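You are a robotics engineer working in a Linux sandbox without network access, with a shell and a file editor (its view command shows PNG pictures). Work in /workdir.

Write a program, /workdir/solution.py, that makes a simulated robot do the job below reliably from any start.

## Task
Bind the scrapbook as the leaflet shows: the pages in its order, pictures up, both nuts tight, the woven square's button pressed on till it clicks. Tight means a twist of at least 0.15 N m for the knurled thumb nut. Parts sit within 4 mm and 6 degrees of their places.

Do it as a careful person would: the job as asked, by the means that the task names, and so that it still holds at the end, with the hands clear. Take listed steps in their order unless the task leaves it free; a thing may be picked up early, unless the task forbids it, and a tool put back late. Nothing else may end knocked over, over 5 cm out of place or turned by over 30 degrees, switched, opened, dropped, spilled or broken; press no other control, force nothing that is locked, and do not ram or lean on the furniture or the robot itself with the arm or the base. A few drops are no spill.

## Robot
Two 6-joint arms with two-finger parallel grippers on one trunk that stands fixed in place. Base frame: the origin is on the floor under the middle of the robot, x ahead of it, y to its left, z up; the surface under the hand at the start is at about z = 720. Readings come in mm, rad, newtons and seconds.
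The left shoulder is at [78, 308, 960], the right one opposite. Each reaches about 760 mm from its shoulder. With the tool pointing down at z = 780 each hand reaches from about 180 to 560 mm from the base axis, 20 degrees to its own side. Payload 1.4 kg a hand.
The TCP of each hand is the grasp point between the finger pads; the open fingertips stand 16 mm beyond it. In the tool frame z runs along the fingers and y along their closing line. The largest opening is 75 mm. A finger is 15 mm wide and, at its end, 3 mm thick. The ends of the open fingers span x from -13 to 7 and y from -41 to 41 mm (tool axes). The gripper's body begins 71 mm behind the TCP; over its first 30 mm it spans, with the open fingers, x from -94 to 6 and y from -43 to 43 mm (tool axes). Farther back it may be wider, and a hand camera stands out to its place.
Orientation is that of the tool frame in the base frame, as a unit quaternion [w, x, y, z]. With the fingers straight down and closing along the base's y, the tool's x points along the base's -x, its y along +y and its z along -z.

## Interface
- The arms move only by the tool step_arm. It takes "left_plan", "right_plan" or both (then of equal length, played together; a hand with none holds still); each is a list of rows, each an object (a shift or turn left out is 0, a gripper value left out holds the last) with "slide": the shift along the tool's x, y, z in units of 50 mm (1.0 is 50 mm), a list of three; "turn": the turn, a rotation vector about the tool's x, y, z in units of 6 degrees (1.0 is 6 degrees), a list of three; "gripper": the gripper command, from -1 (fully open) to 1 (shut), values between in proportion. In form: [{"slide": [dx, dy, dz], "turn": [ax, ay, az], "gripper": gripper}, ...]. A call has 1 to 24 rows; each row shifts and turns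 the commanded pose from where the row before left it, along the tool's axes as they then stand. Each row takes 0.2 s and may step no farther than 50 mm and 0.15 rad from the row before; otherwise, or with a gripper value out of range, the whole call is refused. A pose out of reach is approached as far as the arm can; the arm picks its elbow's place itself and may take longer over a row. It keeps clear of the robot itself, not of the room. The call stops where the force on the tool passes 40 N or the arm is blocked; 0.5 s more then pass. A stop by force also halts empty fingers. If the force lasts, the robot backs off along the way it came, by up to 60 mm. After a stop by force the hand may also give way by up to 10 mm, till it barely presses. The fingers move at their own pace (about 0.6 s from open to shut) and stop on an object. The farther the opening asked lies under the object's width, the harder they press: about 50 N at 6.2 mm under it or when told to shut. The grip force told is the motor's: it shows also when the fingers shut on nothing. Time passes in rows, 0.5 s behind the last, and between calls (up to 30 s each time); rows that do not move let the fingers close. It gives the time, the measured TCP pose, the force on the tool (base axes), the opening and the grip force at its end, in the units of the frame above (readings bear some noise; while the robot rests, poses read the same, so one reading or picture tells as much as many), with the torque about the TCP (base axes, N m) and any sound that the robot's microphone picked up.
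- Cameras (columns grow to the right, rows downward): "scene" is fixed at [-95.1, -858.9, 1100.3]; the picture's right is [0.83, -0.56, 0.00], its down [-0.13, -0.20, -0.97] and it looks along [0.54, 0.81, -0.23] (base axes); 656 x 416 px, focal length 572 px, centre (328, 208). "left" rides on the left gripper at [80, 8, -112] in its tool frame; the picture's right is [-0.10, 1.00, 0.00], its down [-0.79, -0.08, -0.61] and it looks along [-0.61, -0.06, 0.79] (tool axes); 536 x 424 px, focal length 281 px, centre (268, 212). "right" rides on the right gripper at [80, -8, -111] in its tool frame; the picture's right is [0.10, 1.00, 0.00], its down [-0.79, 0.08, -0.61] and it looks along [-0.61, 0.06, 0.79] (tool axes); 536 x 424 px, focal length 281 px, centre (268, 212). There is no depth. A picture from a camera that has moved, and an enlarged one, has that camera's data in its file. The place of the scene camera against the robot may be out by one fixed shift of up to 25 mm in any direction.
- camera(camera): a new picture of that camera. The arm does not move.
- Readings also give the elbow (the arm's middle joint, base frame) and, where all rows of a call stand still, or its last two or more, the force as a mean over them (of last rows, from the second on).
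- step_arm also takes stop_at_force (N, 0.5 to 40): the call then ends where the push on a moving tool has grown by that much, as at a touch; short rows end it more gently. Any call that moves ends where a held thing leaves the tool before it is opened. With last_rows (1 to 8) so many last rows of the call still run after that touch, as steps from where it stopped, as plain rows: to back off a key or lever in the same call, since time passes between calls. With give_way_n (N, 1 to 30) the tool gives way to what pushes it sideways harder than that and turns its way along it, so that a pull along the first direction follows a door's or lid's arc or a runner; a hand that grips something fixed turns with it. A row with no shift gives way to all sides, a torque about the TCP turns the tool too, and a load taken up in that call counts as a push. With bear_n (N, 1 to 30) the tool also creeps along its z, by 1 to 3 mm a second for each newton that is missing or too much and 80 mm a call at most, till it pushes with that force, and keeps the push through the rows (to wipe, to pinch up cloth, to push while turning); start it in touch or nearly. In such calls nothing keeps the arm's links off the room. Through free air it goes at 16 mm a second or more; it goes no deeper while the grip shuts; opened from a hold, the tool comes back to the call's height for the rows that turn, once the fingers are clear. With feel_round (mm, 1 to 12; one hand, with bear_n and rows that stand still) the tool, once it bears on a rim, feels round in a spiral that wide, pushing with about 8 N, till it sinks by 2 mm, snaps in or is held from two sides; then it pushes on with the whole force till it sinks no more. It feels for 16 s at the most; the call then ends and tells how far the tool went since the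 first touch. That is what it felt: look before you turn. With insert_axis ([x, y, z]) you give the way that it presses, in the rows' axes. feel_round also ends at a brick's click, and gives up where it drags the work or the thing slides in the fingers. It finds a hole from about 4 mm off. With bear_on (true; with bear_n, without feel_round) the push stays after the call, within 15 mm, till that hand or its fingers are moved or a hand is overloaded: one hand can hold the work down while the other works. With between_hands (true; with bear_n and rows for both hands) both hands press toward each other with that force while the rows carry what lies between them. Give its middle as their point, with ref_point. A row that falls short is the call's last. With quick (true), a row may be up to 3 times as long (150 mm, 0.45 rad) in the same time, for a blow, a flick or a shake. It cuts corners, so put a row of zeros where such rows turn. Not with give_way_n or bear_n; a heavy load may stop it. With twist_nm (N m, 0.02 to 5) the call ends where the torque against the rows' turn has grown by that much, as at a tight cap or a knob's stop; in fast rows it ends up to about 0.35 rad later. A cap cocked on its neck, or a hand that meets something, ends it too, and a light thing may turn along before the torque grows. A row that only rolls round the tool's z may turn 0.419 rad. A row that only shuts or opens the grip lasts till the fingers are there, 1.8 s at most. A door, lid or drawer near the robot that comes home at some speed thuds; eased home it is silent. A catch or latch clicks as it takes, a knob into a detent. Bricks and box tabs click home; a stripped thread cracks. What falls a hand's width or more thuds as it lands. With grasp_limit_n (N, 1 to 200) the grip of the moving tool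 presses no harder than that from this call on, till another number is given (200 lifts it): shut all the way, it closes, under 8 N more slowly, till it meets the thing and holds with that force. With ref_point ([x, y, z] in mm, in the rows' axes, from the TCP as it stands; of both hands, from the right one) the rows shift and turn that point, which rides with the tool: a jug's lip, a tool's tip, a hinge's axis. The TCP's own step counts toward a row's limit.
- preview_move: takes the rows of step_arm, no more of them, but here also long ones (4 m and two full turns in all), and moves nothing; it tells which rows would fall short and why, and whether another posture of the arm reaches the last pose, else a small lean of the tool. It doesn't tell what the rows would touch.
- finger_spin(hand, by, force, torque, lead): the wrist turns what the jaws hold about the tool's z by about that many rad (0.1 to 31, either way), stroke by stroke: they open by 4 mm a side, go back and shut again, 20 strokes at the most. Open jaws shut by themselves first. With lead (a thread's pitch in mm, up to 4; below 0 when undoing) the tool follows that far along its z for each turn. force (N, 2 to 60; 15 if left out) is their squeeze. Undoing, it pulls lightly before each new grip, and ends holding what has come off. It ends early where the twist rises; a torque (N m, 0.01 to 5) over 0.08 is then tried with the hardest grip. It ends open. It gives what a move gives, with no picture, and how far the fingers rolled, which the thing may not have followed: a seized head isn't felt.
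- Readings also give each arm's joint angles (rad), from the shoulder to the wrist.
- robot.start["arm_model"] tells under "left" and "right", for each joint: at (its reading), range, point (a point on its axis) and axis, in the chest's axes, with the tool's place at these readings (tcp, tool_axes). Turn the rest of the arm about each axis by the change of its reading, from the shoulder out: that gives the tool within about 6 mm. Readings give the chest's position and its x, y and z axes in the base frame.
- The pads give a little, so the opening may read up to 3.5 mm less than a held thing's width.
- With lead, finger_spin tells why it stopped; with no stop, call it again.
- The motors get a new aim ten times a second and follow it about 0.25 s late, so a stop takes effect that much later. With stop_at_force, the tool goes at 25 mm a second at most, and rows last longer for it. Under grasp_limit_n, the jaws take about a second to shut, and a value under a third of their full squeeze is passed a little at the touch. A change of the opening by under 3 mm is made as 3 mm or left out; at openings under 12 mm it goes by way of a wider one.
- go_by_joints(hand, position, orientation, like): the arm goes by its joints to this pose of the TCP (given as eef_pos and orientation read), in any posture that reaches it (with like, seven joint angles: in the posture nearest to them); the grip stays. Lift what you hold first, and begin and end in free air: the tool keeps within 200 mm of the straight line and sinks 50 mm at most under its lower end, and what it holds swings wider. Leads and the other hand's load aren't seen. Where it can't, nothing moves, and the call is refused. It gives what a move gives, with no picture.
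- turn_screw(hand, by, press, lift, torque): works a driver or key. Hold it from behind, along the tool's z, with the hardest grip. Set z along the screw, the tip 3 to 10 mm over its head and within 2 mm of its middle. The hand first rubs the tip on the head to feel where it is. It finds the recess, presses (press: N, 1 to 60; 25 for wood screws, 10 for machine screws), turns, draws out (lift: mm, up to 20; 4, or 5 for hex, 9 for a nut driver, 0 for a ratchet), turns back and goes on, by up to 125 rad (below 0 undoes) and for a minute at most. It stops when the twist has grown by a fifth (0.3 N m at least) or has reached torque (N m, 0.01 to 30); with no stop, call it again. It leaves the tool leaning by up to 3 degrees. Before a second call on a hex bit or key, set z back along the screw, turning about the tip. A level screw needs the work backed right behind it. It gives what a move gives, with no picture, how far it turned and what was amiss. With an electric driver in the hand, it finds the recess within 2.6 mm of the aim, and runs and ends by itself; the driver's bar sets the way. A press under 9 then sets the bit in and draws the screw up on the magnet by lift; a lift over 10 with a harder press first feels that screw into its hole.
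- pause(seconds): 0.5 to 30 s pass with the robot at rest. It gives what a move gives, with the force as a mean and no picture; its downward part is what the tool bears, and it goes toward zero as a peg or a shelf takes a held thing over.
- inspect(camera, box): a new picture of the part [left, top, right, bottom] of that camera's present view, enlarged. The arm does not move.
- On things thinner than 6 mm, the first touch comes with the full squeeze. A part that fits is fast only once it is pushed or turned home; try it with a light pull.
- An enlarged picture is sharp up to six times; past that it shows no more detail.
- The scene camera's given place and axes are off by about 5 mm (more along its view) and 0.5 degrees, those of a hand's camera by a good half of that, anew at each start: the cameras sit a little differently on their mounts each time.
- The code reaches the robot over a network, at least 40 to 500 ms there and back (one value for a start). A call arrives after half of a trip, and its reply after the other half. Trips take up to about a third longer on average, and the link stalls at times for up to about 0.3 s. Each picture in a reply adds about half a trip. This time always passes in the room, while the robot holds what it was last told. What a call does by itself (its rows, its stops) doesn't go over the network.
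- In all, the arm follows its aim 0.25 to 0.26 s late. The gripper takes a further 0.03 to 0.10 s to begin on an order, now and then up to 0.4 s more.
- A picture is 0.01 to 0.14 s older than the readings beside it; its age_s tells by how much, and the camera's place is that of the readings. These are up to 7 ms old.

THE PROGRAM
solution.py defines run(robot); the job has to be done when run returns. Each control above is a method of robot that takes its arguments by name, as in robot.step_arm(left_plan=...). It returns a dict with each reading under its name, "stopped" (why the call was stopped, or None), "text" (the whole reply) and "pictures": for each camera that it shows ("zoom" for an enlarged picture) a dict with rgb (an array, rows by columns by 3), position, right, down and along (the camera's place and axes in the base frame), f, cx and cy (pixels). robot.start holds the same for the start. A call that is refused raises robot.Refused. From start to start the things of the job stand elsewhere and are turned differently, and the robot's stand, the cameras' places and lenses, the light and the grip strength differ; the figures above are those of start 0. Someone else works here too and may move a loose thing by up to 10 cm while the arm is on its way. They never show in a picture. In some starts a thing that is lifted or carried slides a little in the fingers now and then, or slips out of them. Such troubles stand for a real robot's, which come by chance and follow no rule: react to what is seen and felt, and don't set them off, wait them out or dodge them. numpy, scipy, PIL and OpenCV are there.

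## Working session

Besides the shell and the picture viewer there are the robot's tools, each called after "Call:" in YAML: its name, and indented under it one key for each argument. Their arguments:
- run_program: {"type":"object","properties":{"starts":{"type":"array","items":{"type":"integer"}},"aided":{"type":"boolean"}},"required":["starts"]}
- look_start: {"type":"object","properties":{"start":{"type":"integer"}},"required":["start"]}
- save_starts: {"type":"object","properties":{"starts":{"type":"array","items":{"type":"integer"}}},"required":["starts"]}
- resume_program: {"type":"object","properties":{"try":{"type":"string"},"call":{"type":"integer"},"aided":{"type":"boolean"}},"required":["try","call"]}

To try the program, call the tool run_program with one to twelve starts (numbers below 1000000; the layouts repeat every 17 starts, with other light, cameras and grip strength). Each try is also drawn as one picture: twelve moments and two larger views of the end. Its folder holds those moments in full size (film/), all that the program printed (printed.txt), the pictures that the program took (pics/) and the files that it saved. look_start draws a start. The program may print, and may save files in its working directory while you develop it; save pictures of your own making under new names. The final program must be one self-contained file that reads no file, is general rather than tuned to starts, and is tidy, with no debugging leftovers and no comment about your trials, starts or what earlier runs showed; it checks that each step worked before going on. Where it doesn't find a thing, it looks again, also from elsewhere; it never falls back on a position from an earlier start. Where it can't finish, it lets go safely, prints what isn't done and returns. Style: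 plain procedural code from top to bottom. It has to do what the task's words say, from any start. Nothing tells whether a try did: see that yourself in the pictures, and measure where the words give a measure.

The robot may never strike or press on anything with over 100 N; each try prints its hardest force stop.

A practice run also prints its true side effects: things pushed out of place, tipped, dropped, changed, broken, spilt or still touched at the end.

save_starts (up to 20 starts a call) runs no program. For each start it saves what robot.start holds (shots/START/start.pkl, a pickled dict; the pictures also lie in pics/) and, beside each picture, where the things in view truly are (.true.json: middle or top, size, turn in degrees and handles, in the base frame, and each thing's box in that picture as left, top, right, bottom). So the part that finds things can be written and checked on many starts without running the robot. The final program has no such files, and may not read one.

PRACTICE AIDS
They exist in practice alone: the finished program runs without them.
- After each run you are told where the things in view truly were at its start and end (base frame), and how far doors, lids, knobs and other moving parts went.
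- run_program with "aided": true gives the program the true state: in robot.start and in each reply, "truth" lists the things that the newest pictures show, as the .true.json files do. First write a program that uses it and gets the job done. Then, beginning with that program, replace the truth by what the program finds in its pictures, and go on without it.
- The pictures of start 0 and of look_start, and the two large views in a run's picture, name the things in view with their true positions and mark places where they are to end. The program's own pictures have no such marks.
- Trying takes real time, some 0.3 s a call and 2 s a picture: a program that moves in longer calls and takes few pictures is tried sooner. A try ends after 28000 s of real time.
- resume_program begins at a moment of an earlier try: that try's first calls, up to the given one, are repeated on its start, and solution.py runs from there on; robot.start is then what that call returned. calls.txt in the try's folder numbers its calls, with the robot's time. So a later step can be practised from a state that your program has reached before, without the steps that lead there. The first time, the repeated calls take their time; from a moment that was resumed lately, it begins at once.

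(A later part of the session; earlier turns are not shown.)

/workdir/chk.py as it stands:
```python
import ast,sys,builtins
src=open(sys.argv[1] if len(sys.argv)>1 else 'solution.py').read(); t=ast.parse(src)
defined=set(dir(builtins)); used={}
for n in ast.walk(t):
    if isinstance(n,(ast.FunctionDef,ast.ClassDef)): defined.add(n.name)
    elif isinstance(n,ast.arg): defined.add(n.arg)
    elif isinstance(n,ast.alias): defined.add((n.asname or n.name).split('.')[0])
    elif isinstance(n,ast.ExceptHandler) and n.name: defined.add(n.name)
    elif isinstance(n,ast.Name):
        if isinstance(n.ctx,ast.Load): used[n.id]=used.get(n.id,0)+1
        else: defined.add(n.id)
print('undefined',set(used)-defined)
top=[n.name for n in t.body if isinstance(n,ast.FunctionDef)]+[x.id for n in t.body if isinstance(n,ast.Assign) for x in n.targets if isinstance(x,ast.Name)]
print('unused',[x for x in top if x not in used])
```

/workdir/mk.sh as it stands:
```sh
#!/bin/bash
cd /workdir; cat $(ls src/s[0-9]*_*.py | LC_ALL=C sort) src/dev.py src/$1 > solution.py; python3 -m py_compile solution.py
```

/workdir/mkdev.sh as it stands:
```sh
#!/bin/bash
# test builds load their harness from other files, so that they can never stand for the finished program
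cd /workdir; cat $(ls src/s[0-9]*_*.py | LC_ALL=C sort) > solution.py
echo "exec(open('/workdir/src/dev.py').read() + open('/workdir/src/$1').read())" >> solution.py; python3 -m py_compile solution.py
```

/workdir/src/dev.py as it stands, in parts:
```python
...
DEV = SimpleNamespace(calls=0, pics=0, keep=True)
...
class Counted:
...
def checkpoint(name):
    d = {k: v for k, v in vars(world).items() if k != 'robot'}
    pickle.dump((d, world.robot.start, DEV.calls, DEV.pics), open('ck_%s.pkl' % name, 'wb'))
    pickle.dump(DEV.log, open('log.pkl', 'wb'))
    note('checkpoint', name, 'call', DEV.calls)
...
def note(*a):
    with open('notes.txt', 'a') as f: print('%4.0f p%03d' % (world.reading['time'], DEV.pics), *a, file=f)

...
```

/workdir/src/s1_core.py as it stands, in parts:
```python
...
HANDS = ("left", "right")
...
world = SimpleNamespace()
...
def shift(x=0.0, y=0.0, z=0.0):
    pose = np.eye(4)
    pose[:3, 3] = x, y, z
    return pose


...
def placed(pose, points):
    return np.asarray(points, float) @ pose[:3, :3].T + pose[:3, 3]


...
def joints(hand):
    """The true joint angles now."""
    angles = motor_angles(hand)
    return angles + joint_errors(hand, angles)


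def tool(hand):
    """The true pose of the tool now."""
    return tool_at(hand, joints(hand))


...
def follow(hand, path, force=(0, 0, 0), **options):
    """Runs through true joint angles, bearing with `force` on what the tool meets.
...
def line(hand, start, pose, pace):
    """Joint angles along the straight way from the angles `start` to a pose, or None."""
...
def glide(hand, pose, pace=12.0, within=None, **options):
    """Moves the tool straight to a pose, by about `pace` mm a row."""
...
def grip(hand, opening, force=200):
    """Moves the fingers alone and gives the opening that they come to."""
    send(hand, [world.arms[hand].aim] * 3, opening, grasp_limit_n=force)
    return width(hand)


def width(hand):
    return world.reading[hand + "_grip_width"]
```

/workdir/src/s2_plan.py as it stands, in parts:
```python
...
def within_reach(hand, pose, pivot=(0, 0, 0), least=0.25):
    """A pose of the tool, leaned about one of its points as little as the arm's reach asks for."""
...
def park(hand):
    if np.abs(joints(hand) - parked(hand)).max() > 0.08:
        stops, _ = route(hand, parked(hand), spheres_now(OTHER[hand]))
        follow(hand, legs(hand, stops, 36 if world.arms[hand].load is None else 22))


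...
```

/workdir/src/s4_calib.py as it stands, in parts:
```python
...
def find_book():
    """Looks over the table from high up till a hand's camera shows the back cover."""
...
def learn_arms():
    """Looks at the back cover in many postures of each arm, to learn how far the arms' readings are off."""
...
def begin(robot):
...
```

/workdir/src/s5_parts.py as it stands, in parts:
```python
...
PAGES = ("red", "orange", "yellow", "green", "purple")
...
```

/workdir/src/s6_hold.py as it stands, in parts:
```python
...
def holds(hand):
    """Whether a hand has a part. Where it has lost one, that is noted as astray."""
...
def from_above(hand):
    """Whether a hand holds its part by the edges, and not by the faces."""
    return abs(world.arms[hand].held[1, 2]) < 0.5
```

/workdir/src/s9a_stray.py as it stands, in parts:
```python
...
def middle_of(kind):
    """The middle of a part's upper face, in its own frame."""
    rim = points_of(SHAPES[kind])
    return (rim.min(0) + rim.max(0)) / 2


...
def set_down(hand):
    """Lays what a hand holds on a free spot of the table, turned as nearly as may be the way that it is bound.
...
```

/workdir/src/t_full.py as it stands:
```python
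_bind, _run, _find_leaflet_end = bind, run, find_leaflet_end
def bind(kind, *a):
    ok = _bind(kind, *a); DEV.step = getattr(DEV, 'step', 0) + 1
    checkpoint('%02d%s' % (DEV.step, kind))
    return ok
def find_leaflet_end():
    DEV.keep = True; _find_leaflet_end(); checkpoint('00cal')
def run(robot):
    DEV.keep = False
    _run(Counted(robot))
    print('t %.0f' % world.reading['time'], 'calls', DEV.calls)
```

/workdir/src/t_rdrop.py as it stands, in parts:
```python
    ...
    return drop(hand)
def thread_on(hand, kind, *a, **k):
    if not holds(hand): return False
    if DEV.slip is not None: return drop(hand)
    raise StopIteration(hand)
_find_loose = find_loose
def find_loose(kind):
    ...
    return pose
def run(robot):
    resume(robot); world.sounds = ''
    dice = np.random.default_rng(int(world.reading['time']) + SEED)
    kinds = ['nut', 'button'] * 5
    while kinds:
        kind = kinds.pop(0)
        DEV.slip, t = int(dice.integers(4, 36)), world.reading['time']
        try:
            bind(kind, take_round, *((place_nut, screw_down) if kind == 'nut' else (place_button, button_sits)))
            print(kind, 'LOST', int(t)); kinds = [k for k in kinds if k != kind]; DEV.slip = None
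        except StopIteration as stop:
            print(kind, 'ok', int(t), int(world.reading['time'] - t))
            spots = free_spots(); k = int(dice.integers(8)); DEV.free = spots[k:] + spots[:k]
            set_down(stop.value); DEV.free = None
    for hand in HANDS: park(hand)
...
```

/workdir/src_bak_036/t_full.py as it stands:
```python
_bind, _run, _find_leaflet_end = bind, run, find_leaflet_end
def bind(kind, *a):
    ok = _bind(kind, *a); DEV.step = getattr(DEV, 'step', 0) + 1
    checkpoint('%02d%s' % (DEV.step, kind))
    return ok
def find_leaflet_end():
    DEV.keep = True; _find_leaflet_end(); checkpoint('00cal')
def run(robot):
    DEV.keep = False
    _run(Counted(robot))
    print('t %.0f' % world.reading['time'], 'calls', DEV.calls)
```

```bash
cd /workdir && cat > src/inject.py <<'E'
import re
DEV.slip = None
_send2 = send
def drop(hand):
    DEV.slip = None
    note('SLIP at', placed(inv(world.book), tool(hand)[:3, 3]))
    if from_above(hand):
        grip(hand, width(hand) + 16); glide(hand, shift(z=12) @ tool(hand), 12)
    else:
        back = line(hand, joints(hand), within_reach(hand, tool(hand) @ shift(z=-55), least=0), 30)
        grip(hand, 20)
        if back: follow(hand, back)
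    world.robot.pause(seconds=1); grip(hand, 0)
    return False
def send(hand, aims, opening=None, **options):
    if DEV.slip is None or world.arms[hand].load is None or opening is not None:
        return _send2(hand, aims, opening, **options)
    if len(aims) < DEV.slip:
        DEV.slip -= len(aims)
        return _send2(hand, aims, opening, **options)
    n, DEV.slip = DEV.slip, None
    _send2(hand, aims[:n], **options)
    return drop(hand)
def truth(kind):
    return [(placed(inv(world.book), t['centre']).round(), t['yaw'], t['tilt']) for t in DEV.truth or [] if kind in t['name']]
_find_stray = find_stray
def find_stray(kind):
    pose = _find_stray(kind)
    note('TRUTH', truth(kind), None if pose is None else placed(inv(world.book) @ pose, middle_of(kind)).round())
    return pose
_find_loose = find_loose
def find_loose(kind):
    pose = _find_loose(kind)
    note('TRUTH', truth(kind), None if pose is None else placed(inv(world.book), pose[:3, 3]).round())
    return pose
E
cat > src/t_drop.py <<'E'
exec(open('/workdir/src/inject.py').read())
START = int(re.search(r'start(\d+)', os.getcwd()).group(1))
DICE = np.random.default_rng(START)
def run(robot):
    DEV.keep = False; begin(Counted(robot))
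    find_book(); learn_arms(); DEV.keep = True; find_leaflet_end(); checkpoint('00cal')
    steps = []
    for colour in PAGES[:3]:
        steps += [(colour, take_page, place_page, joins_pile), ("spacer", take_spacer, place_flat, joins_pile)]
    for n, s in enumerate(steps):
        DEV.slip = int(DICE.integers(4, 24) if s[0] == 'spacer' else DICE.integers(10, 62)) if n % 2 or n >= 2 * (START % 3) else None
        t = world.reading['time']; ok = bind(*s); print(s[0], ok, 't %.0f' % (world.reading['time'] - t), DEV.slip or '', end='; ')
        checkpoint('%02d%s' % (n + 1, s[0]))
        if not ok: break
    DEV.slip = None
    for hand in HANDS:
        if holds(hand): set_down(hand)
    for hand in HANDS: park(hand)
E
python3 - <<'E'
s=open('/workdir/src/t_rdrop.py').read()
s="exec(open('/workdir/src/inject.py').read())\n"+s[s.index('def thread_on'):s.index('_find_loose = find_loose')]+s[s.index('def run(robot)'):]
open('/workdir/src/t_rdrop.py','w').write(s)
E
./mk.sh t_full.py; python3 chk.py; ./mkdev.sh t_drop.py
```

```text
undefined set()
unused ['resume']
```

Call:
run_program:
  starts: [3,4,5,12,16,0]
  aided: true

```text
start 3: the program ran to its end; ended at 3229 s after 909 calls; force stops 0; side effects: none; picture: runs/038_start3/film.png
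truly, at the start (base frame, mm): red scrapbook page middle [466.0, -158.0, 797.0], turned 180.0 degrees; spine spacer middle [435.0, 370.0, 735.0], turned -91.0 degrees; orange scrapbook page middle [298.0, -158.0, 797.0], turned 180.0 degrees; spine spacer middle [435.0, 326.0, 735.0], turned -90.0 degrees; yellow scrapbook page middle [382.0, -158.0, 797.0], turned 180.0 degrees; spine spacer middle [435.0, 282.0, 735.0], turned -89.0 degrees; green scrapbook page middle [424.0, -158.0, 797.0], turned -180.0 degrees; spine spacer middle [435.0, 238.0, 735.0], turned -91.0 degrees; purple scrapbook page middle [340.0, -158.0, 797.0], turned -180.0 degrees; spine spacer middle [435.0, 194.0, 735.0], turned -90.0 degrees; scrapbook front cover middle [505.0, -158.0, 792.0], turned 180.0 degrees; woven square middle [320.0, 347.0, 737.0], turned -86.0 degrees; wooden button middle [284.0, 265.0, 725.0], turned 137.0 degrees; knurled thumb nut middle [506.0, 179.0, 726.0], turned -129.0 degrees; knurled thumb nut middle [285.0, 16.0, 726.0], turned 92.0 degrees; long stem middle [440.0, -448.0, 791.0], turned -90.0 degrees
truly, at the end (base frame, mm): red scrapbook page middle [396.0, 57.0, 742.0], turned -90.0 degrees; spine spacer middle [435.0, 370.0, 735.0], turned -91.0 degrees; orange scrapbook page middle [246.0, -23.0, 727.0], turned 168.0 degrees; spine spacer middle [435.0, 326.0, 735.0], turned -90.0 degrees; yellow scrapbook page middle [382.0, -158.0, 797.0], turned 180.0 degrees; spine spacer middle [396.0, 119.0, 743.0], turned -90.0 degrees; green scrapbook page middle [424.0, -158.0, 797.0], turned -180.0 degrees; spine spacer middle [435.0, 238.0, 735.0], turned -91.0 degrees; purple scrapbook page middle [340.0, -158.0, 797.0], turned -180.0 degrees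; spine spacer middle [435.0, 194.0, 735.0], turned -90.0 degrees; scrapbook front cover middle [505.0, -158.0, 792.0], turned 180.0 degrees; woven square middle [320.0, 347.0, 737.0], turned -86.0 degrees; wooden button middle [284.0, 265.0, 725.0], turned 137.0 degrees; knurled thumb nut middle [506.0, 179.0, 726.0], turned -129.0 degrees; yellow bead middle [280.0, -413.0, 727.0], turned 0.0 degrees; yellow bead middle [280.0, -363.0, 727.0], turned 0.0 degrees
red True t 155 ; spacer True t 518 ; orange False t 2388 ;

start 4: the program ran to its end; ended at 408 s after 178 calls; force stops 0; side effects: none; picture: runs/038_start4/film.png
truly, at the start (base frame, mm): red scrapbook page middle [516.0, -308.0, 797.0], turned 180.0 degrees; spine spacer middle [485.0, 220.0, 735.0], turned -91.0 degrees; orange scrapbook page middle [348.0, -308.0, 797.0], turned 180.0 degrees; spine spacer middle [485.0, 176.0, 735.0], turned -90.0 degrees; yellow scrapbook page middle [432.0, -308.0, 797.0], turned 180.0 degrees; spine spacer middle [485.0, 132.0, 735.0], turned -89.0 degrees; green scrapbook page middle [474.0, -308.0, 797.0], turned -180.0 degrees; spine spacer middle [485.0, 88.0, 735.0], turned -91.0 degrees; purple scrapbook page middle [390.0, -308.0, 797.0], turned -180.0 degrees; spine spacer middle [485.0, 44.0, 735.0], turned -90.0 degrees; scrapbook front cover middle [555.0, -308.0, 792.0], turned 180.0 degrees; woven square middle [374.0, 195.0, 737.0], turned -78.0 degrees; wooden button middle [352.0, 118.0, 725.0], turned -148.0 degrees; knurled thumb nut middle [291.0, 234.0, 726.0], turned 166.0 degrees; knurled thumb nut middle [351.0, -10.0, 726.0], turned -17.0 degrees; yellow bead middle [330.0, -563.0, 727.0], turned 0.0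 degrees
truly, at the end (base frame, mm): red scrapbook page middle [446.0, -92.0, 742.0], turned -89.0 degrees; spine spacer middle [485.0, 220.0, 735.0], turned -91.0 degrees; orange scrapbook page middle [348.0, -308.0, 797.0], turned 180.0 degrees; spine spacer middle [485.0, 176.0, 735.0], turned -90.0 degrees; yellow scrapbook page middle [432.0, -308.0, 797.0], turned 180.0 degrees; spine spacer middle [447.0, 9.0, 721.0], turned -98.0 degrees; green scrapbook page middle [474.0, -308.0, 797.0], turned -180.0 degrees; spine spacer middle [485.0, 88.0, 735.0], turned -91.0 degrees; purple scrapbook page middle [390.0, -308.0, 797.0], turned -180.0 degrees; spine spacer middle [485.0, 44.0, 735.0], turned -90.0 degrees; scrapbook front cover middle [555.0, -308.0, 792.0], turned 180.0 degrees; woven square middle [374.0, 195.0, 737.0], turned -78.0 degrees; wooden button middle [352.0, 118.0, 725.0], turned -148.0 degrees; knurled thumb nut middle [291.0, 234.0, 726.0], turned 166.0 degrees; knurled thumb nut middle [351.0, -10.0, 726.0], turned -17.0 degrees; yellow bead middle [330.0, -513.0, 727.0], turned 0.0 degrees
red True t 79 ; spacer False t 162 ;

start 5: the program ran to its end; ended at 3069 s after 834 calls; force stops 0; side effects: none; picture: runs/038_start5/film.png
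truly, at the start (base frame, mm): red scrapbook page middle [516.0, -158.0, 797.0], turned 180.0 degrees; spine spacer middle [485.0, 370.0, 735.0], turned -91.0 degrees; orange scrapbook page middle [348.0, -158.0, 797.0], turned 180.0 degrees; spine spacer middle [485.0, 326.0, 735.0], turned -90.0 degrees; yellow scrapbook page middle [432.0, -158.0, 797.0], turned 180.0 degrees; spine spacer middle [485.0, 282.0, 735.0], turned -89.0 degrees; green scrapbook page middle [474.0, -158.0, 797.0], turned -180.0 degrees; spine spacer middle [485.0, 238.0, 735.0], turned -91.0 degrees; purple scrapbook page middle [390.0, -158.0, 797.0], turned -180.0 degrees; spine spacer middle [485.0, 194.0, 735.0], turned -90.0 degrees; scrapbook front cover middle [555.0, -158.0, 792.0], turned 180.0 degrees; woven square middle [365.0, 346.0, 737.0], turned -83.0 degrees; wooden button middle [374.0, 256.0, 725.0], turned 109.0 degrees; knurled thumb nut middle [550.0, 20.0, 726.0], turned 8.0 degrees; knurled thumb nut middle [364.0, 67.0, 726.0], turned 7.0 degrees; long stem middle [490.0, -448.0, 791.0], turned -90.0 degrees
truly, at the end (base frame, mm): red scrapbook page middle [446.0, 58.0, 742.0], turned -90.0 degrees; spine spacer middle [485.0, 370.0, 735.0], turned -91.0 degrees; orange scrapbook page middle [445.0, 57.0, 747.0], turned -90.0 degrees; spine spacer middle [444.0, 120.0, 747.0], turned -90.0 degrees; yellow scrapbook page middle [407.0, -159.0, 812.0], turned -179.0 degrees; spine spacer middle [443.0, 145.0, 728.0], turned -91.0 degrees; green scrapbook page middle [474.0, -158.0, 797.0], turned -180.0 degrees; spine spacer middle [485.0, 238.0, 735.0], turned -91.0 degrees; purple scrapbook page middle [389.0, -158.0, 797.0], turned -180.0 degrees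; spine spacer middle [445.0, 118.0, 743.0], turned -90.0 degrees; scrapbook front cover middle [555.0, -158.0, 792.0], turned 180.0 degrees; woven square middle [365.0, 346.0, 737.0], turned -83.0 degrees; wooden button middle [374.0, 256.0, 725.0], turned 109.0 degrees; knurled thumb nut middle [550.0, 20.0, 726.0], turned 8.0 degrees; knurled thumb nut middle [364.0, 67.0, 726.0], turned 7.0 degrees; yellow bead middle [330.0, -413.0, 727.0], turned 0.0 degrees
red True t 72 ; spacer True t 56 ; orange True t 69 ; spacer True t 634 ; yellow False t 2069 ;

start 12: the program ran to its end; ended at 2743 s after 572 calls; force stops 0; side effects: none; picture: runs/038_start12/film.png
truly, at the start (base frame, mm): red scrapbook page middle [566.0, -208.0, 797.0], turned 180.0 degrees; spine spacer middle [535.0, 320.0, 735.0], turned -91.0 degrees; orange scrapbook page middle [398.0, -208.0, 797.0], turned 180.0 degrees; spine spacer middle [535.0, 276.0, 735.0], turned -90.0 degrees; yellow scrapbook page middle [482.0, -208.0, 797.0], turned 180.0 degrees; spine spacer middle [535.0, 232.0, 735.0], turned -89.0 degrees; green scrapbook page middle [524.0, -208.0, 797.0], turned -180.0 degrees; spine spacer middle [535.0, 188.0, 735.0], turned -91.0 degrees; purple scrapbook page middle [440.0, -208.0, 797.0], turned -180.0 degrees; spine spacer middle [535.0, 144.0, 735.0], turned -90.0 degrees; scrapbook front cover middle [605.0, -208.0, 792.0], turned 180.0 degrees; woven square middle [416.0, 297.0, 737.0], turned -94.0 degrees; wooden button middle [450.0, 189.0, 725.0], turned 65.0 degrees; knurled thumb nut middle [344.0, 124.0, 726.0], turned 32.0 degrees; knurled thumb nut middle [351.0, -96.0, 726.0], turned 84.0 degrees; yellow bead middle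 [380.0, -513.0, 727.0], turned 0.0 degrees
truly, at the end (base frame, mm): red scrapbook page middle [529.0, 0.0, 741.0], turned 92.0 degrees; spine spacer middle [535.0, 320.0, 735.0], turned -91.0 degrees; orange scrapbook page middle [398.0, -208.0, 797.0], turned 180.0 degrees; spine spacer middle [535.0, 276.0, 735.0], turned -90.0 degrees; yellow scrapbook page middle [482.0, -208.0, 797.0], turned 180.0 degrees; spine spacer middle [535.0, 232.0, 735.0], turned -89.0 degrees; green scrapbook page middle [524.0, -208.0, 797.0], turned -180.0 degrees; spine spacer middle [535.0, 188.0, 735.0], turned -91.0 degrees; purple scrapbook page middle [440.0, -208.0, 797.0], turned -180.0 degrees; spine spacer middle [535.0, 144.0, 735.0], turned -90.0 degrees; scrapbook front cover middle [605.0, -208.0, 792.0], turned 180.0 degrees; woven square middle [416.0, 297.0, 737.0], turned -94.0 degrees; wooden button middle [450.0, 189.0, 725.0], turned 65.0 degrees; knurled thumb nut middle [344.0, 124.0, 726.0], turned 32.0 degrees; knurled thumb nut middle [351.0, -96.0, 726.0], turned 84.0 degrees; yellow bead middle [380.0, -413.0, 727.0], turned 0.0 degrees
red False t 2588 ;

start 16: the program ran to its end; ended at 642 s after 287 calls; force stops 0; side effects: none; picture: runs/038_start16/film.png
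truly, at the start (base frame, mm): red scrapbook page middle [566.0, -308.0, 797.0], turned 180.0 degrees; spine spacer middle [535.0, 220.0, 735.0], turned -91.0 degrees; orange scrapbook page middle [398.0, -308.0, 797.0], turned 180.0 degrees; spine spacer middle [535.0, 176.0, 735.0], turned -90.0 degrees; yellow scrapbook page middle [482.0, -308.0, 797.0], turned 180.0 degrees; spine spacer middle [535.0, 132.0, 735.0], turned -89.0 degrees; green scrapbook page middle [524.0, -308.0, 797.0], turned -180.0 degrees; spine spacer middle [535.0, 88.0, 735.0], turned -91.0 degrees; purple scrapbook page middle [440.0, -308.0, 797.0], turned -180.0 degrees; spine spacer middle [535.0, 44.0, 735.0], turned -90.0 degrees; scrapbook front cover middle [605.0, -308.0, 792.0], turned 180.0 degrees; woven square middle [421.0, 204.0, 737.0], turned -85.0 degrees; wooden button middle [374.0, 70.0, 725.0], turned -138.0 degrees; knurled thumb nut middle [572.0, -48.0, 726.0], turned 68.0 degrees; yellow bead middle [380.0, -563.0, 727.0], turned 0.0 degrees; yellow bead middle [380.0, -613.0, 727.0], turned 0.0 degrees
truly, at the end (base frame, mm): red scrapbook page middle [496.0, -91.0, 742.0], turned -90.0 degrees; spine spacer middle [535.0, 220.0, 735.0], turned -91.0 degrees; orange scrapbook page middle [398.0, -308.0, 797.0], turned 180.0 degrees; spine spacer middle [535.0, 176.0, 735.0], turned -90.0 degrees; yellow scrapbook page middle [482.0, -308.0, 797.0], turned 180.0 degrees; spine spacer middle [511.0, 11.0, 721.0], turned -90.0 degrees; green scrapbook page middle [524.0, -308.0, 797.0], turned -180.0 degrees; spine spacer middle [535.0, 88.0, 735.0], turned -91.0 degrees; purple scrapbook page middle [440.0, -308.0, 797.0], turned -180.0 degrees; spine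 spacer middle [535.0, 44.0, 735.0], turned -90.0 degrees; scrapbook front cover middle [605.0, -308.0, 792.0], turned 180.0 degrees; woven square middle [421.0, 204.0, 737.0], turned -85.0 degrees; wooden button middle [374.0, 70.0, 725.0], turned -138.0 degrees; knurled thumb nut middle [384.0, -134.0, 726.0], turned -119.0 degrees; knurled thumb nut middle [572.0, -48.0, 726.0], turned 68.0 degrees; yellow bead middle [380.0, -513.0, 727.0], turned 0.0 degrees
red True t 62 ; spacer False t 431 ;

start 0: the program ran to its end; ended at 549 s after 231 calls; force stops 0; side effects: none; picture: runs/038_start0/film.png
truly, at the start (base frame, mm): red scrapbook page middle [466.0, -358.0, 797.0], turned 180.0 degrees; spine spacer middle [435.0, 170.0, 735.0], turned -91.0 degrees; orange scrapbook page middle [298.0, -358.0, 797.0], turned 180.0 degrees; spine spacer middle [435.0, 126.0, 735.0], turned -90.0 degrees; yellow scrapbook page middle [382.0, -358.0, 797.0], turned 180.0 degrees; spine spacer middle [435.0, 82.0, 735.0], turned -89.0 degrees; green scrapbook page middle [424.0, -358.0, 797.0], turned -180.0 degrees; spine spacer middle [435.0, 38.0, 735.0], turned -91.0 degrees; purple scrapbook page middle [340.0, -358.0, 797.0], turned -180.0 degrees; spine spacer middle [435.0, -6.0, 735.0], turned -90.0 degrees; scrapbook front cover middle [505.0, -358.0, 792.0], turned 180.0 degrees; woven square middle [320.0, 147.0, 737.0], turned -86.0 degrees; wooden button middle [560.0, 172.0, 725.0], turned -17.0 degrees; knurled thumb nut middle [311.0, -205.0, 726.0], turned 41.0 degrees; yellow bead middle [280.0, -563.0, 727.0], turned 0.0 degrees; yellow bead middle [280.0, -613.0, 727.0], turned 0.0 degrees
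truly, at the end (base frame, mm): red scrapbook page middle [395.0, -142.0, 742.0], turned -90.0 degrees; spine spacer middle [435.0, 170.0, 735.0], turned -91.0 degrees; orange scrapbook page middle [298.0, -358.0, 797.0], turned 180.0 degrees; spine spacer middle [409.0, -34.0, 721.0], turned 79.0 degrees; yellow scrapbook page middle [382.0, -358.0, 797.0], turned 180.0 degrees; spine spacer middle [435.0, 82.0, 735.0], turned -89.0 degrees; green scrapbook page middle [424.0, -358.0, 797.0], turned -180.0 degrees; spine spacer middle [435.0, 38.0, 735.0], turned -91.0 degrees; purple scrapbook page middle [340.0, -358.0, 797.0], turned -180.0 degrees; spine spacer middle [435.0, -6.0, 735.0], turned -90.0 degrees; scrapbook front cover middle [505.0, -358.0, 792.0], turned 180.0 degrees; woven square middle [320.0, 147.0, 737.0], turned -86.0 degrees; wooden button middle [560.0, 172.0, 725.0], turned -17.0 degrees; knurled thumb nut middle [311.0, -205.0, 726.0], turned 41.0 degrees; knurled thumb nut middle [476.0, -212.0, 726.0], turned -25.0 degrees; short stem middle [440.0, -498.0, 771.0], turned -90.0 degrees
red True t 212 ; spacer False t 166 ;
```

```bash
cd /workdir; for s in 0 4 16 5 3 12; do echo == $s; grep -E "SLIP|TRUTH|plan|LOST|stopped|set down|grip (spacer|red|orange|yellow)|checkpoint|seat book|recentre|out of|lack" runs/038_start$s/notes.txt | cut -c1-150 | awk '{k=$3 $4 $5 $6 $7; if (c[k]++<2) print}' | head -22; done
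```

```text
== 0
 155 p038 checkpoint 00cal call 68
 187 p040   grip red 3.9 49.7
 210 p042 SLIP at [ -5.15 -61.14 137.95]
 217 p042 LOST right 0.0 3.9
 290 p054 TRUTH [(array([ -4., -91.,   6.]), -94.0, 2)] [-13. -99.   5.]
 290 p054 red plan 1.05 left 0 there 1.00 tilt 35 grip -90
 334 p056   grip red 65.0 49.5
 367 p064 checkpoint 01red call 158
 396 p068   grip spacer 15.1 18.3
 402 p068 SLIP at [13.93 78.04 90.61]
 409 p068 LOST left 0.0 15.1
 458 p079 TRUTH [(array([ 44., 311.,  -3.]), -91.0, 0), (array([ 21., 107., -17.]), 79.0, 180), (array([ 45., 223.,  -3.]), -89.0, 0), (array([ 46., 1
 468 p081 TRUTH [(array([ 44., 311.,  -3.]), -91.0, 0), (array([ 21., 107., -17.]), 79.0, 180), (array([ 45., 223.,  -3.]), -89.0, 0), (array([ 46., 1
 533 p097 checkpoint 02spacer call 229
== 4
 151 p039 checkpoint 00cal call 71
 182 p041   grip red 3.7 51.6
 230 p049 checkpoint 01red call 108
 256 p053   grip spacer 15.2 19.0
 271 p055 SLIP at [ 0.23 51.68 92.04]
 277 p055 LOST left 0.0 15.2
 324 p066 TRUTH [(array([ 47., 304.,  -3.]), -91.0, 0), (array([ 47., 260.,  -3.]), -90.0, 0), (array([  9.,  93., -17.]), -98.0, 0), (array([ 47., 17
 333 p068 TRUTH [(array([ 47., 304.,  -3.]), -91.0, 0), (array([ 47., 260.,  -3.]), -90.0, 0), (array([  9.,  93., -17.]), -98.0, 0), (array([ 47., 17
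 392 p080 checkpoint 02spacer call 176
== 16
 137 p038 checkpoint 00cal call 73
 158 p040   grip red 3.6 60.3
 200 p047 checkpoint 01red call 106
 226 p051   grip spacer 15.1 17.8
 231 p051 SLIP at [13.78 94.96 82.96]
 236 p051 LOST left 0.0 15.1
 418 p093 TRUTH [(array([ 24., 300.,  -3.]), -91.0, 0), (array([ 24., 256.,  -3.]), -90.0, 0), (array([  0.,  91., -17.]), -90.0, 0), (array([ 24., 16
 569 p125 TRUTH [(array([ 24., 300.,  -3.]), -91.0, 0), (array([ 24., 256.,  -3.]), -90.0, 0), (array([  0.,  91., -17.]), -90.0, 0), (array([ 24., 16
 631 p138 checkpoint 02spacer call 286
== 5
 160 p038 checkpoint 00cal call 73
 187 p040   grip red 3.8 50.1
 233 p047 checkpoint 01red call 110
 258 p051   grip spacer 15.3 19.6
 263 p051 lack right 0.3250091808566449
 273 p053 SLIP at [ 4.61 51.8  69.59]
 279 p053 LOST left 0.0 15.3
 289 p057 checkpoint 02spacer call 146
 317 p059   grip orange 3.8 50.6
 358 p066 checkpoint 03orange call 179
 387 p070   grip spacer 15.3 18.3
 402 p072 SLIP at [ 3.69 53.44 68.09]
 408 p072 LOST left 0.0 15.3
 542 p113 TRUTH [(array([ 62., 295.,  -3.]), -91.0, 0), (array([ 61., 251.,  -3.]), -90.0, 0), (array([ 16.,  71., -10.]), -91.0, 90), (array([ 59., 1
 710 p173 TRUTH [(array([ 62., 295.,  -3.]), -91.0, 0), (array([ 61., 251.,  -3.]), -90.0, 0), (array([ 16.,  71., -10.]), -91.0, 90), (array([ 59., 1
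 949 p242   grip spacer 15.3 18.7
 992 p254 checkpoint 04spacer call 472
1019 p256   grip yellow 3.8 50.0
1024 p256 SLIP at [ -11.74 -230.8   107.99]
1030 p256 LOST right 0.0 3.8
1251 p269 TRUTH [(array([ -26., -232.,   74.]), -179.0, 109)] None
1498 p291 TRUTH [(array([ -26., -232.,   74.]), -179.0, 109)] None
== 3
 159 p038 checkpoint 00cal call 74
 181 p040   grip red 3.8 56.8
 197 p040 SLIP at [ -7.71 -66.17 139.9 ]
 203 p040 LOST right 0.0 3.8
 262 p052 TRUTH [(array([ -32., -108.,    6.]), -98.0, 2)] [ -28. -100.    5.]
 262 p052 red plan 1.75 left 0 there 1.00 tilt 25 grip -90
 289 p054   grip red 65.0 57.7
 314 p062 checkpoint 01red call 157
 337 p066   grip spacer 15.1 16.7
 338 p066 SLIP at [ 45.08 214.43  43.66]
 344 p066 LOST left 0.0 15.1
 452 p103 TRUTH [(array([ 46., 293.,  -3.]), -91.0, 0), (array([ 44., 249.,  -3.]), -90.0, 0), (array([ 43., 206.,  -3.]), -89.0, 0), (array([ 42., 16
 568 p140 TRUTH [(array([ 46., 293.,  -3.]), -91.0, 0), (array([ 44., 249.,  -3.]), -90.0, 0), (array([ 43., 206.,  -3.]), -89.0, 0), (array([ 42., 16
 806 p209   grip spacer 15.1 16.2
 831 p218 checkpoint 02spacer call 393
 857 p220   grip orange 3.8 57.0
 864 p220 SLIP at [ -98.2  -163.96  158.63]
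 869 p220 LOST right 0.0 3.8
1099 p241 TRUTH [(array([-154.,  -95.,  -11.]), 168.0, 172)] None
1171 p248   grip orange 0.0 44.1
1387 p269 TRUTH [(array([-154.,  -95.,  -11.]), 168.0, 172)] None
1457 p278   grip orange 0.0 43.3
== 12
 144 p038 checkpoint 00cal call 74
 159 p040   grip red 3.7 58.9
 171 p040 SLIP at [  27.09 -108.89  170.74]
 176 p040 LOST right 0.0 3.7
 499 p069 TRUTH [(array([ 39., -18.,   3.]), 92.0, 180)] None
 818 p094 TRUTH [(array([ 39., -18.,   3.]), 92.0, 180)] None
2732 p253 checkpoint 01red call 570
```

```bash
cd /workdir && python3 - <<'E'
from PIL import Image
ims=[Image.open('runs/038_start%d/film.png'%s).crop((0,600,640,1000)) for s in (3,5,12,4,16,0)]
W=Image.new('RGB',(1280,1200))
for k,i in enumerate(ims): W.paste(i,(640*(k%2),400*(k//2)))
W.save('/tmp/m.png')
E
ls runs/038_start3/film | head -20
```

```text
00_0s.png
01_66s.png
02_181s.png
03_291s.png
04_449s.png
05_704s.png
06_1099s.png
07_1367s.png
08_1710s.png
09_2114s.png
10_2907s.png
11_3229s.png
```

View /tmp/m.png

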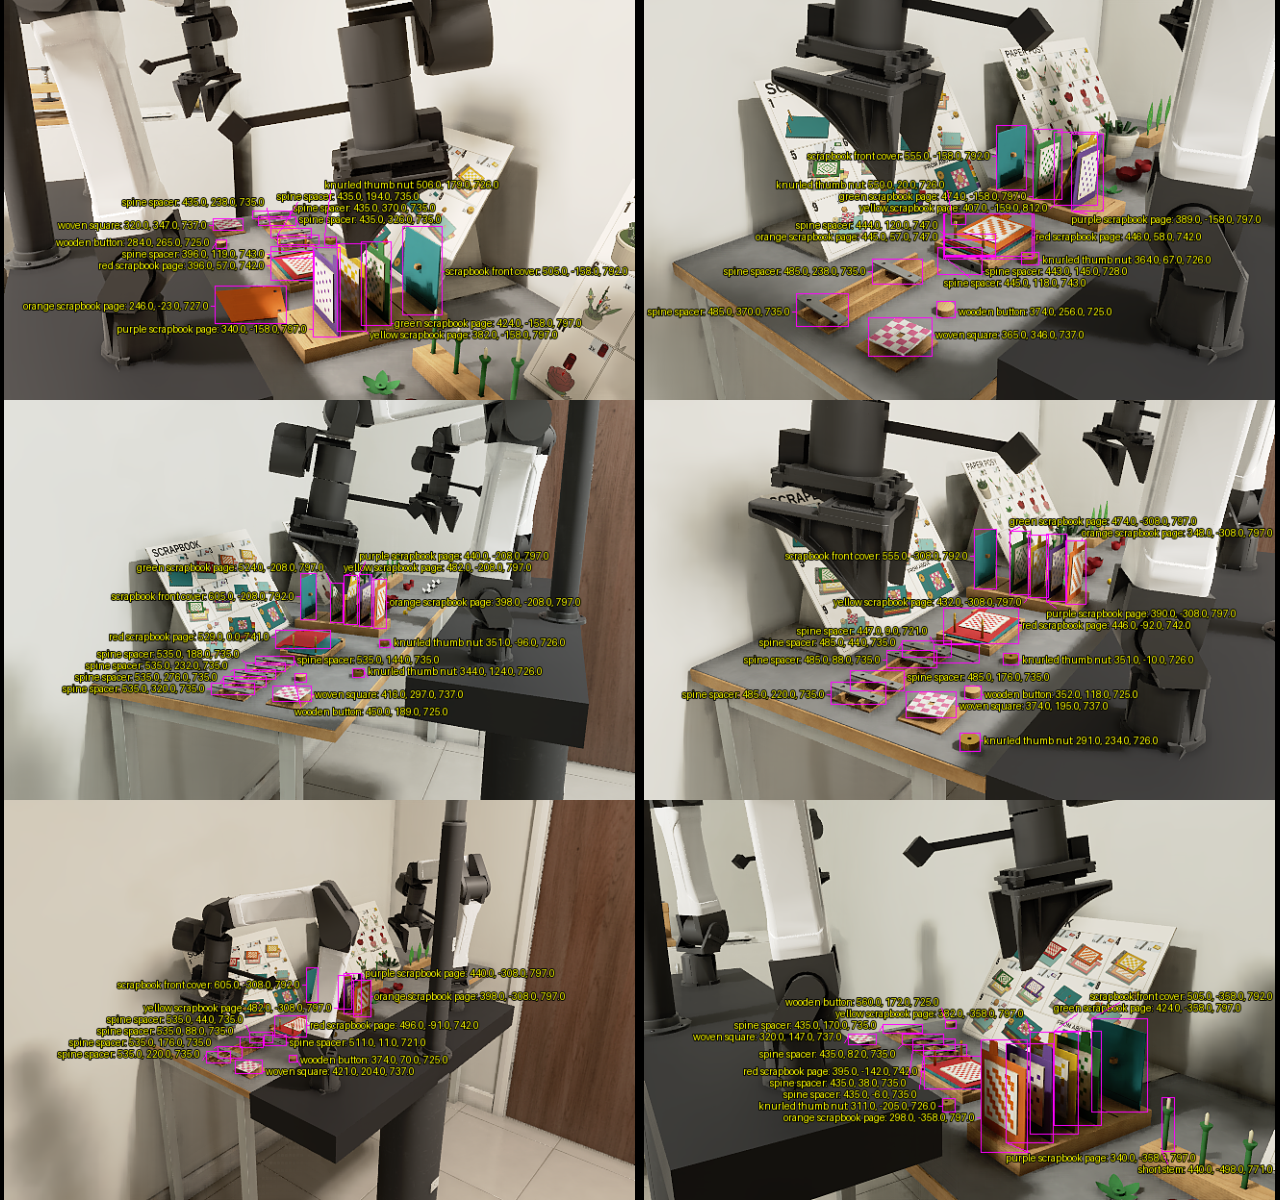

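```bash
cd /workdir && grep -l -E "left the tool|LOST|thud" runs/0[0-3]*_start*/notes.txt | grep -v "037\|038"; for f in runs/032_start118 runs/032_start106; do echo == $f; grep -n -B7 -A5 -E "left the tool|LOST|thud" $f/notes.txt | cut -c1-190 | head -40; done; echo; grep -E "left the tool|LOST|thud" runs/03[246]*/notes.txt | cut -c1-170
```

```text
runs/028_start0/notes.txt
runs/032_start102/notes.txt
runs/032_start105/notes.txt
runs/032_start113/notes.txt
runs/032_start118/notes.txt
runs/034_start132/notes.txt
runs/036_start143/notes.txt
runs/036_start145/notes.txt
runs/036_start152/notes.txt
== runs/032_start118
12- 198 p042 watch left eye [-59. 180. 293.] share 0.78 [-0.37  1.87  2.42 -0.83 -0.01  0.13]
13- 201 p043   seen 0.94 [  3.82 -10.57  50.25 -26.17   0.53  -0.25] moved [ 3.1  -9.65 -2.08]
14- 201 p044   seen 0.94 [  3.95 -11.01  49.54 -26.36   0.4   -0.23] moved [ 0.13 -0.44 -0.71]
15- 206 p045   seen 0.90 [ -0.79   0.67  37.77 -26.51   0.3    0.04] moved [-0.19  0.65  0.45]
16- 206 p045   dip 0 [0. 0.] [0. 0. 0.] [-3.  -1.5  2.7]
17- 210 p046   seen 0.88 [ -0.31   0.27  37.47 -26.5    0.22   0.04] moved [-0.14 -0.08 -0.12]
18- 210 p046   dip 1 [0. 0.] [ 0.63 -0.54  0.02] [-3.7 -1.9  1.5]
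19: 213 p046 stopped: stopped in row 11 (right hand): the held thing left the tool; the commanded pose is now the measured one
20- 213 p046 ---- red
21: 213 p046 LOST right 0.0 3.7
22- 232 p050 ---- red
23- 256 p054 ---- red
24- 278 p058 ---- red
25- 301 p062 checkpoint 01red call 148
== runs/032_start106

runs/032_start102/notes.txt:1578 p213 stopped: stopped in row 8 (right hand): the held thing left the tool; the commanded pose is now the measured one
runs/032_start105/notes.txt:1299 p186 stopped: stopped in row 13 (left hand): the held thing left the tool; the commanded pose is now the measured one
runs/032_start113/notes.txt:1153 p185 stopped: stopped in row 19 (left hand): the held thing left the tool; the commanded pose is now the measured one
runs/032_start113/notes.txt:1271 p190 stopped: stopped in row 21 (left hand): the held thing left the tool; the commanded pose is now the measured one
runs/032_start118/notes.txt: 213 p046 stopped: stopped in row 11 (right hand): the held thing left the tool; the commanded pose is now the measured one
runs/032_start118/notes.txt: 213 p046 LOST right 0.0 3.7
runs/034_start132/notes.txt:1419 p210 stopped: stopped in row 8 (right hand): the held thing left the tool; the commanded pose is now the measured one
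runs/034_start132/notes.txt:1419 p210 LOST right 0.0 23.8
runs/036_start143/notes.txt:1841 p248 stopped: stopped in row 22 (left hand): the held thing left the tool; the commanded pose is now the measured one
runs/036_start145/notes.txt:1490 p231 stopped: stopped in row 8 (left hand): the held thing left the tool; the commanded pose is now the measured one
runs/036_start145/notes.txt:1490 p231 LOST left 0.0 23.3
runs/036_start152/notes.txt:1773 p231 stopped: stopped in row 8 (right hand): the held thing left the tool; the commanded pose is now the measured one
runs/036_start152/notes.txt:1773 p231 LOST right 0.0 22.1
```

```bash
cd /workdir && for f in runs/03[246]_start*; do awk -v f=$f '/----/{k=$4; first=1} / seen /{ n=split($0,a,"moved"); gsub(/[\[\]]/," ",a[2]); split(a[2],m," "); d=sqrt(m[1]^2+m[2]^2+m[3]^2); if (d>6.5) print f, k, (first?"first":"later"), substr($0,1,110); first=0}' $f/notes.txt; done | head -40
```

```text
runs/032_start107 nut later 1672 p257   seen 0.59 [25.43  1.46 56.38  0.19 18.31  0.03] moved [ 2.1  -0.42  6.44]
runs/032_start107 nut later 1672 p260   seen 0.53 [24.26  9.02 54.73  0.24 10.82  0.01] moved [-1.34  7.53 -1.65]
runs/032_start107 nut later 1741 p298   seen 0.70 [21.98  1.62 52.88  1.08 -0.45  0.02] moved [ 0.28 -2.85  6.41]
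runs/032_start107 nut first 1768 p318   seen 0.61 [28.59  2.77 48.4   0.34 -0.06 20.14] moved [ 0.31  0.48 -7.49]
runs/032_start107 nut later 1826 p347   seen 0.37 [23.69 11.9  64.32 -0.02  0.43 20.15] moved [-2.68  5.86 12.61]
runs/032_start107 nut later 1826 p348   seen 0.62 [26.13  6.3  42.74 -1.15  3.04 20.18] moved [-0.12  0.32 -8.97]
runs/032_start113 yellow first  391 p080   seen 0.92 [  4.68  -4.32  49.17 -26.77   1.98   0.23] moved [ 6.82 -2.86 -0.07]
runs/032_start113 green first  526 p106   seen 0.94 [  4.69  -4.32  48.23 -26.34   0.82  -0.24] moved [ 5.97 -3.18 -1.48]
runs/032_start113 purple first  647 p125   seen 0.91 [  4.6   -4.69  51.82 -26.49   1.33   0.05] moved [ 5.87 -2.73  1.52]
runs/032_start116 red first  195 p043   seen 0.93 [  4.59  -4.63  49.53 -25.99   0.97  -0.02] moved [ 6.3  -4.59 -0.28]
runs/032_start116 spacer first  256 p055   seen 0.62 [-8.58  0.11 52.59 -0.45 -0.41  0.18] moved [-8.54 -0.36  1.45]
runs/032_start116 spacer later  265 p058   seen 0.93 [ 1.53  5.98 44.4   0.66  0.77 -0.18] moved [ 6.12  2.05 -2.58]
runs/032_start116 green first  590 p104   seen 0.93 [  5.66  -4.04  50.26 -27.11   1.19  -0.08] moved [ 6.94 -3.29 -1.07]
runs/032_start116 purple first  733 p129   seen 0.92 [  3.62  -4.68  51.87 -26.38   0.92   0.05] moved [ 5.4  -3.71  1.5 ]
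runs/032_start118 red first  201 p043   seen 0.94 [  3.82 -10.57  50.25 -26.17   0.53  -0.25] moved [ 3.1  -9.65 -2.08]
runs/034_start119 red first  190 p043   seen 0.94 [  6.23  -1.69  48.7  -26.79   0.4   -0.44] moved [ 8.03 -1.4   0.13]
runs/034_start128 spacer later  414 p076   seen 0.81 [-0.59  0.04 15.14 -0.41 -5.01 -0.34] moved [ 0.05 -1.57 -9.16]
runs/034_start135 green first  603 p106   seen 0.94 [  0.49  -6.99  45.84 -27.03   0.97  -0.09] moved [ 3.15 -5.6  -2.79]
runs/036_start136 green first  594 p118   seen 0.93 [  2.23  -6.61  49.13 -25.99   0.51  -0.36] moved [ 3.16 -5.83 -2.49]
runs/036_start137 red first  181 p043   seen 0.91 [  3.24  -5.75  48.14 -26.68   0.82   0.02] moved [ 4.74 -4.43 -1.28]
runs/036_start137 orange first  302 p065   seen 0.88 [  2.82  -6.08  48.97 -26.9    1.29  -0.24] moved [ 4.75 -4.63 -0.95]
runs/036_start137 green first  546 p108   seen 0.94 [  3.33  -6.12  48.23 -26.27   0.97  -0.15] moved [ 5.1  -5.17 -2.48]
runs/036_start137 purple first  706 p144   seen 0.90 [  2.32  -6.51  48.66 -26.69   1.06  -0.06] moved [ 3.85 -5.27 -1.71]
runs/036_start138 red first  203 p043   seen 0.93 [  6.01  -4.46  47.48 -26.92   1.11  -0.24] moved [ 5.88 -3.29 -3.69]
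```

```bash
cd /workdir && awk '$1>=338 && $1<=832' runs/038_start3/notes.txt | awk '!/stray/ || $8>0.55' | sed 's/TRUTH.*\] \[/TRUTH [/; s/TRUTH.* None/TRUTH None/' | cut -c1-150 | head -50; for s in 0 4 16 5; do echo == $s; awk '/stray spacer/ && $8>0.6' runs/038_start$s/notes.txt | cut -c1-150 | head -5; done
```

```text
 338 p066 SLIP at [ 45.08 214.43  43.66]
 344 p066 LOST left 0.0 15.1
 344 p066 ---- spacer
 361 p073 stray spacer score 1.00 share 0.84 [ 36.41 126.17  -5.07   0.31  -1.07  -0.02] False
 372 p078 stray spacer score 1.00 share 0.95 [ 35.   170.76  -3.97  -0.45  -0.71  -1.38] False
 372 p079 stray spacer score 1.00 share 0.81 [ 34.17 215.81  -3.35   0.76  -0.19   0.86] False
 372 p080 stray spacer score 1.00 share 0.95 [ 35.93 126.86  -4.43  -0.38  -0.7   -0.3 ] False
 392 p083 stray spacer score 1.00 share 0.95 [ 31.51 304.3   -4.61   0.08  -0.09  -0.97] False
 392 p084 stray spacer score 0.86 share 0.57 [241.34 215.25 -49.62  13.08   6.16  -2.7 ] False
 452 p103 stray spacer score 0.78 share 0.69 [263.59 237.21  18.08   0.02  -0.26   6.33] True
 452 p103 TRUTH [270. 230.  21.]
 452 p103 ---- spacer
 491 p115 stray spacer score 1.00 share 0.95 [ 34.81 171.    -4.3   -0.19  -0.43  -1.33] False
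 491 p116 stray spacer score 1.00 share 0.82 [ 33.96 215.86  -3.48   0.64  -0.32   0.81] False
 491 p117 stray spacer score 1.00 share 0.95 [ 35.73 127.03  -4.46   0.67  -0.69  -0.3 ] False
 509 p120 stray spacer score 1.00 share 0.95 [ 31.57 304.19  -4.07   0.15  -0.23  -0.91] False
 568 p140 stray spacer score 0.81 share 0.66 [263.68 237.96  21.69  -8.79   5.05   5.53] True
 568 p140 TRUTH [270. 231.  25.]
 568 p140 ---- spacer
 585 p142 stray spacer score 1.00 share 0.95 [ 33.76 215.74  -4.96  -0.09  -1.49   0.78] False
 585 p143 stray spacer score 1.00 share 0.95 [ 34.75 170.41  -5.33  -2.64  -1.79  -1.17] False
 606 p152 stray spacer score 1.00 share 0.95 [ 34.89 170.75  -3.77  -0.23  -0.66  -1.36] False
 606 p153 stray spacer score 1.00 share 0.95 [ 35.82 126.66  -4.12  -0.48  -0.74  -0.3 ] False
 606 p154 stray spacer score 1.00 share 0.77 [ 34.05 215.75  -3.27   0.74   0.02   0.95] False
 625 p157 stray spacer score 1.00 share 0.95 [ 31.83 304.35  -4.25   0.2   -0.19  -0.94] False
 685 p178 stray spacer score 0.79 share 0.60 [265.62 238.51  20.21  -2.85   6.53   4.19] True
 774 p205 TRUTH None
 789 p207 spacer score 1.00 share 0.95 [ 34.57 215.33  -4.42   0.02  -0.2    0.86]
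 800 p209   near 0.87 [ 0.2   1.85  0.5   0.04 -0.24  0.35]
 806 p209   grip spacer 15.1 16.2
 816 p211   bearings 0.73 right [  30. -229.  210.] [ 0.51 -0.26 -0.22  0.3   0.02 -0.06]
 818 p212   seen 0.82 [-0.34  2.78 51.02 -0.41 -0.17 -0.12] moved [ 0.09  2.02 -0.25]
 818 p213   seen 0.83 [-0.36  2.94 50.98 -0.82 -0.06  0.01] moved [-0.02  0.16 -0.04]
 823 p214   seen 0.80 [-0.11  0.75 30.57  0.67 -0.28 -0.08] moved [-0.02  0.22 -0.13]
 823 p214   dip 0 [0 0] [0. 0. 0.] [ 0.6 -0.2  1.6]
 825 p215   doubt 0.55 [-0.07 -3.81  5.91  0.57 -0.45  0.4 ]
 825 p216   seen 0.75 [ 0.42 -0.19  7.01  0.78 -6.03  0.4 ] moved [-0.29 -1.51 -0.14]
 831 p217 laid 0.87 [ 0.32 -0.23 -0.77 -0.43 -0.33  0.04]
 831 p218 checkpoint 02spacer call 393
 831 p218 ---- orange
== 0
 458 p079 stray spacer score 1.00 share 0.87 [ 14.96  99.4  -19.81  -0.13  -1.17 -11.49] True
 468 p081 stray spacer score 0.99 share 0.85 [ 15.33  99.96 -18.89  -0.34  -0.95 -11.43] True
 478 p083 stray spacer score 1.00 share 0.90 [ 15.16  99.91 -19.27   0.12  -1.06 -11.45] True
 489 p085 stray spacer score 1.00 share 0.78 [ 42.44 126.95  -6.27   0.19  -0.91  -0.42] False
 489 p086 stray spacer score 0.99 share 0.87 [ 15.71  98.95 -18.97  -0.14  -0.75 -11.47] True
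== 4
 324 p066 stray spacer score 1.00 share 0.95 [  1.87  92.1  -19.16  -1.02  -0.09  -7.54] True
 333 p068 stray spacer score 1.00 share 0.94 [  1.98  92.1  -19.43  -0.77  -0.49  -7.63] True
 343 p070 stray spacer score 1.00 share 0.95 [  2.13  91.43 -19.26  -1.09  -0.1   -7.62] True
 352 p072 stray spacer score 1.00 share 0.95 [  1.82  92.14 -19.37  -0.87  -0.2   -7.55] True
 362 p074 stray spacer score 1.00 share 0.95 [  3.02  91.79 -18.39  -0.78  -0.3   -7.7 ] True
== 16
 284 p063 stray spacer score 1.00 share 0.95 [ 16.22  96.49 -22.74  -0.39  -1.46   0.18] False
 301 p068 stray spacer score 0.79 share 0.82 [ 13.53  96.9  -25.18   1.8   14.88   5.52] False
 324 p073 stray spacer score 0.99 share 0.92 [ 17.39  93.09 -24.34  -3.53  -1.66   0.14] False
 418 p093 stray spacer score 1.00 share 0.81 [ 14.73  96.36 -19.75   0.95   0.29  -0.24] True
 436 p095 stray spacer score 1.00 share 0.95 [ 16.19  96.28 -22.64  -0.29  -1.49   0.14] False
== 5
 542 p113 stray spacer score 0.96 share 0.71 [ -2.41  81.84 -14.8   29.14  -6.     3.66] True
 574 p125 stray spacer score 0.83 share 0.62 [-25.32  91.51  25.12   5.75  -0.94  -0.6 ] False
 629 p145 stray spacer score 1.00 share 0.83 [ 34.59 262.85  -3.12  -0.31  -0.15   0.19] False
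 629 p146 stray spacer score 0.95 share 0.69 [ -1.66  78.46 -23.73  29.5   -0.61  -0.33] False
 695 p165 stray spacer score 0.93 share 0.64 [  73.4  -237.19  -30.63  -10.22   15.24  -87.04] False
```

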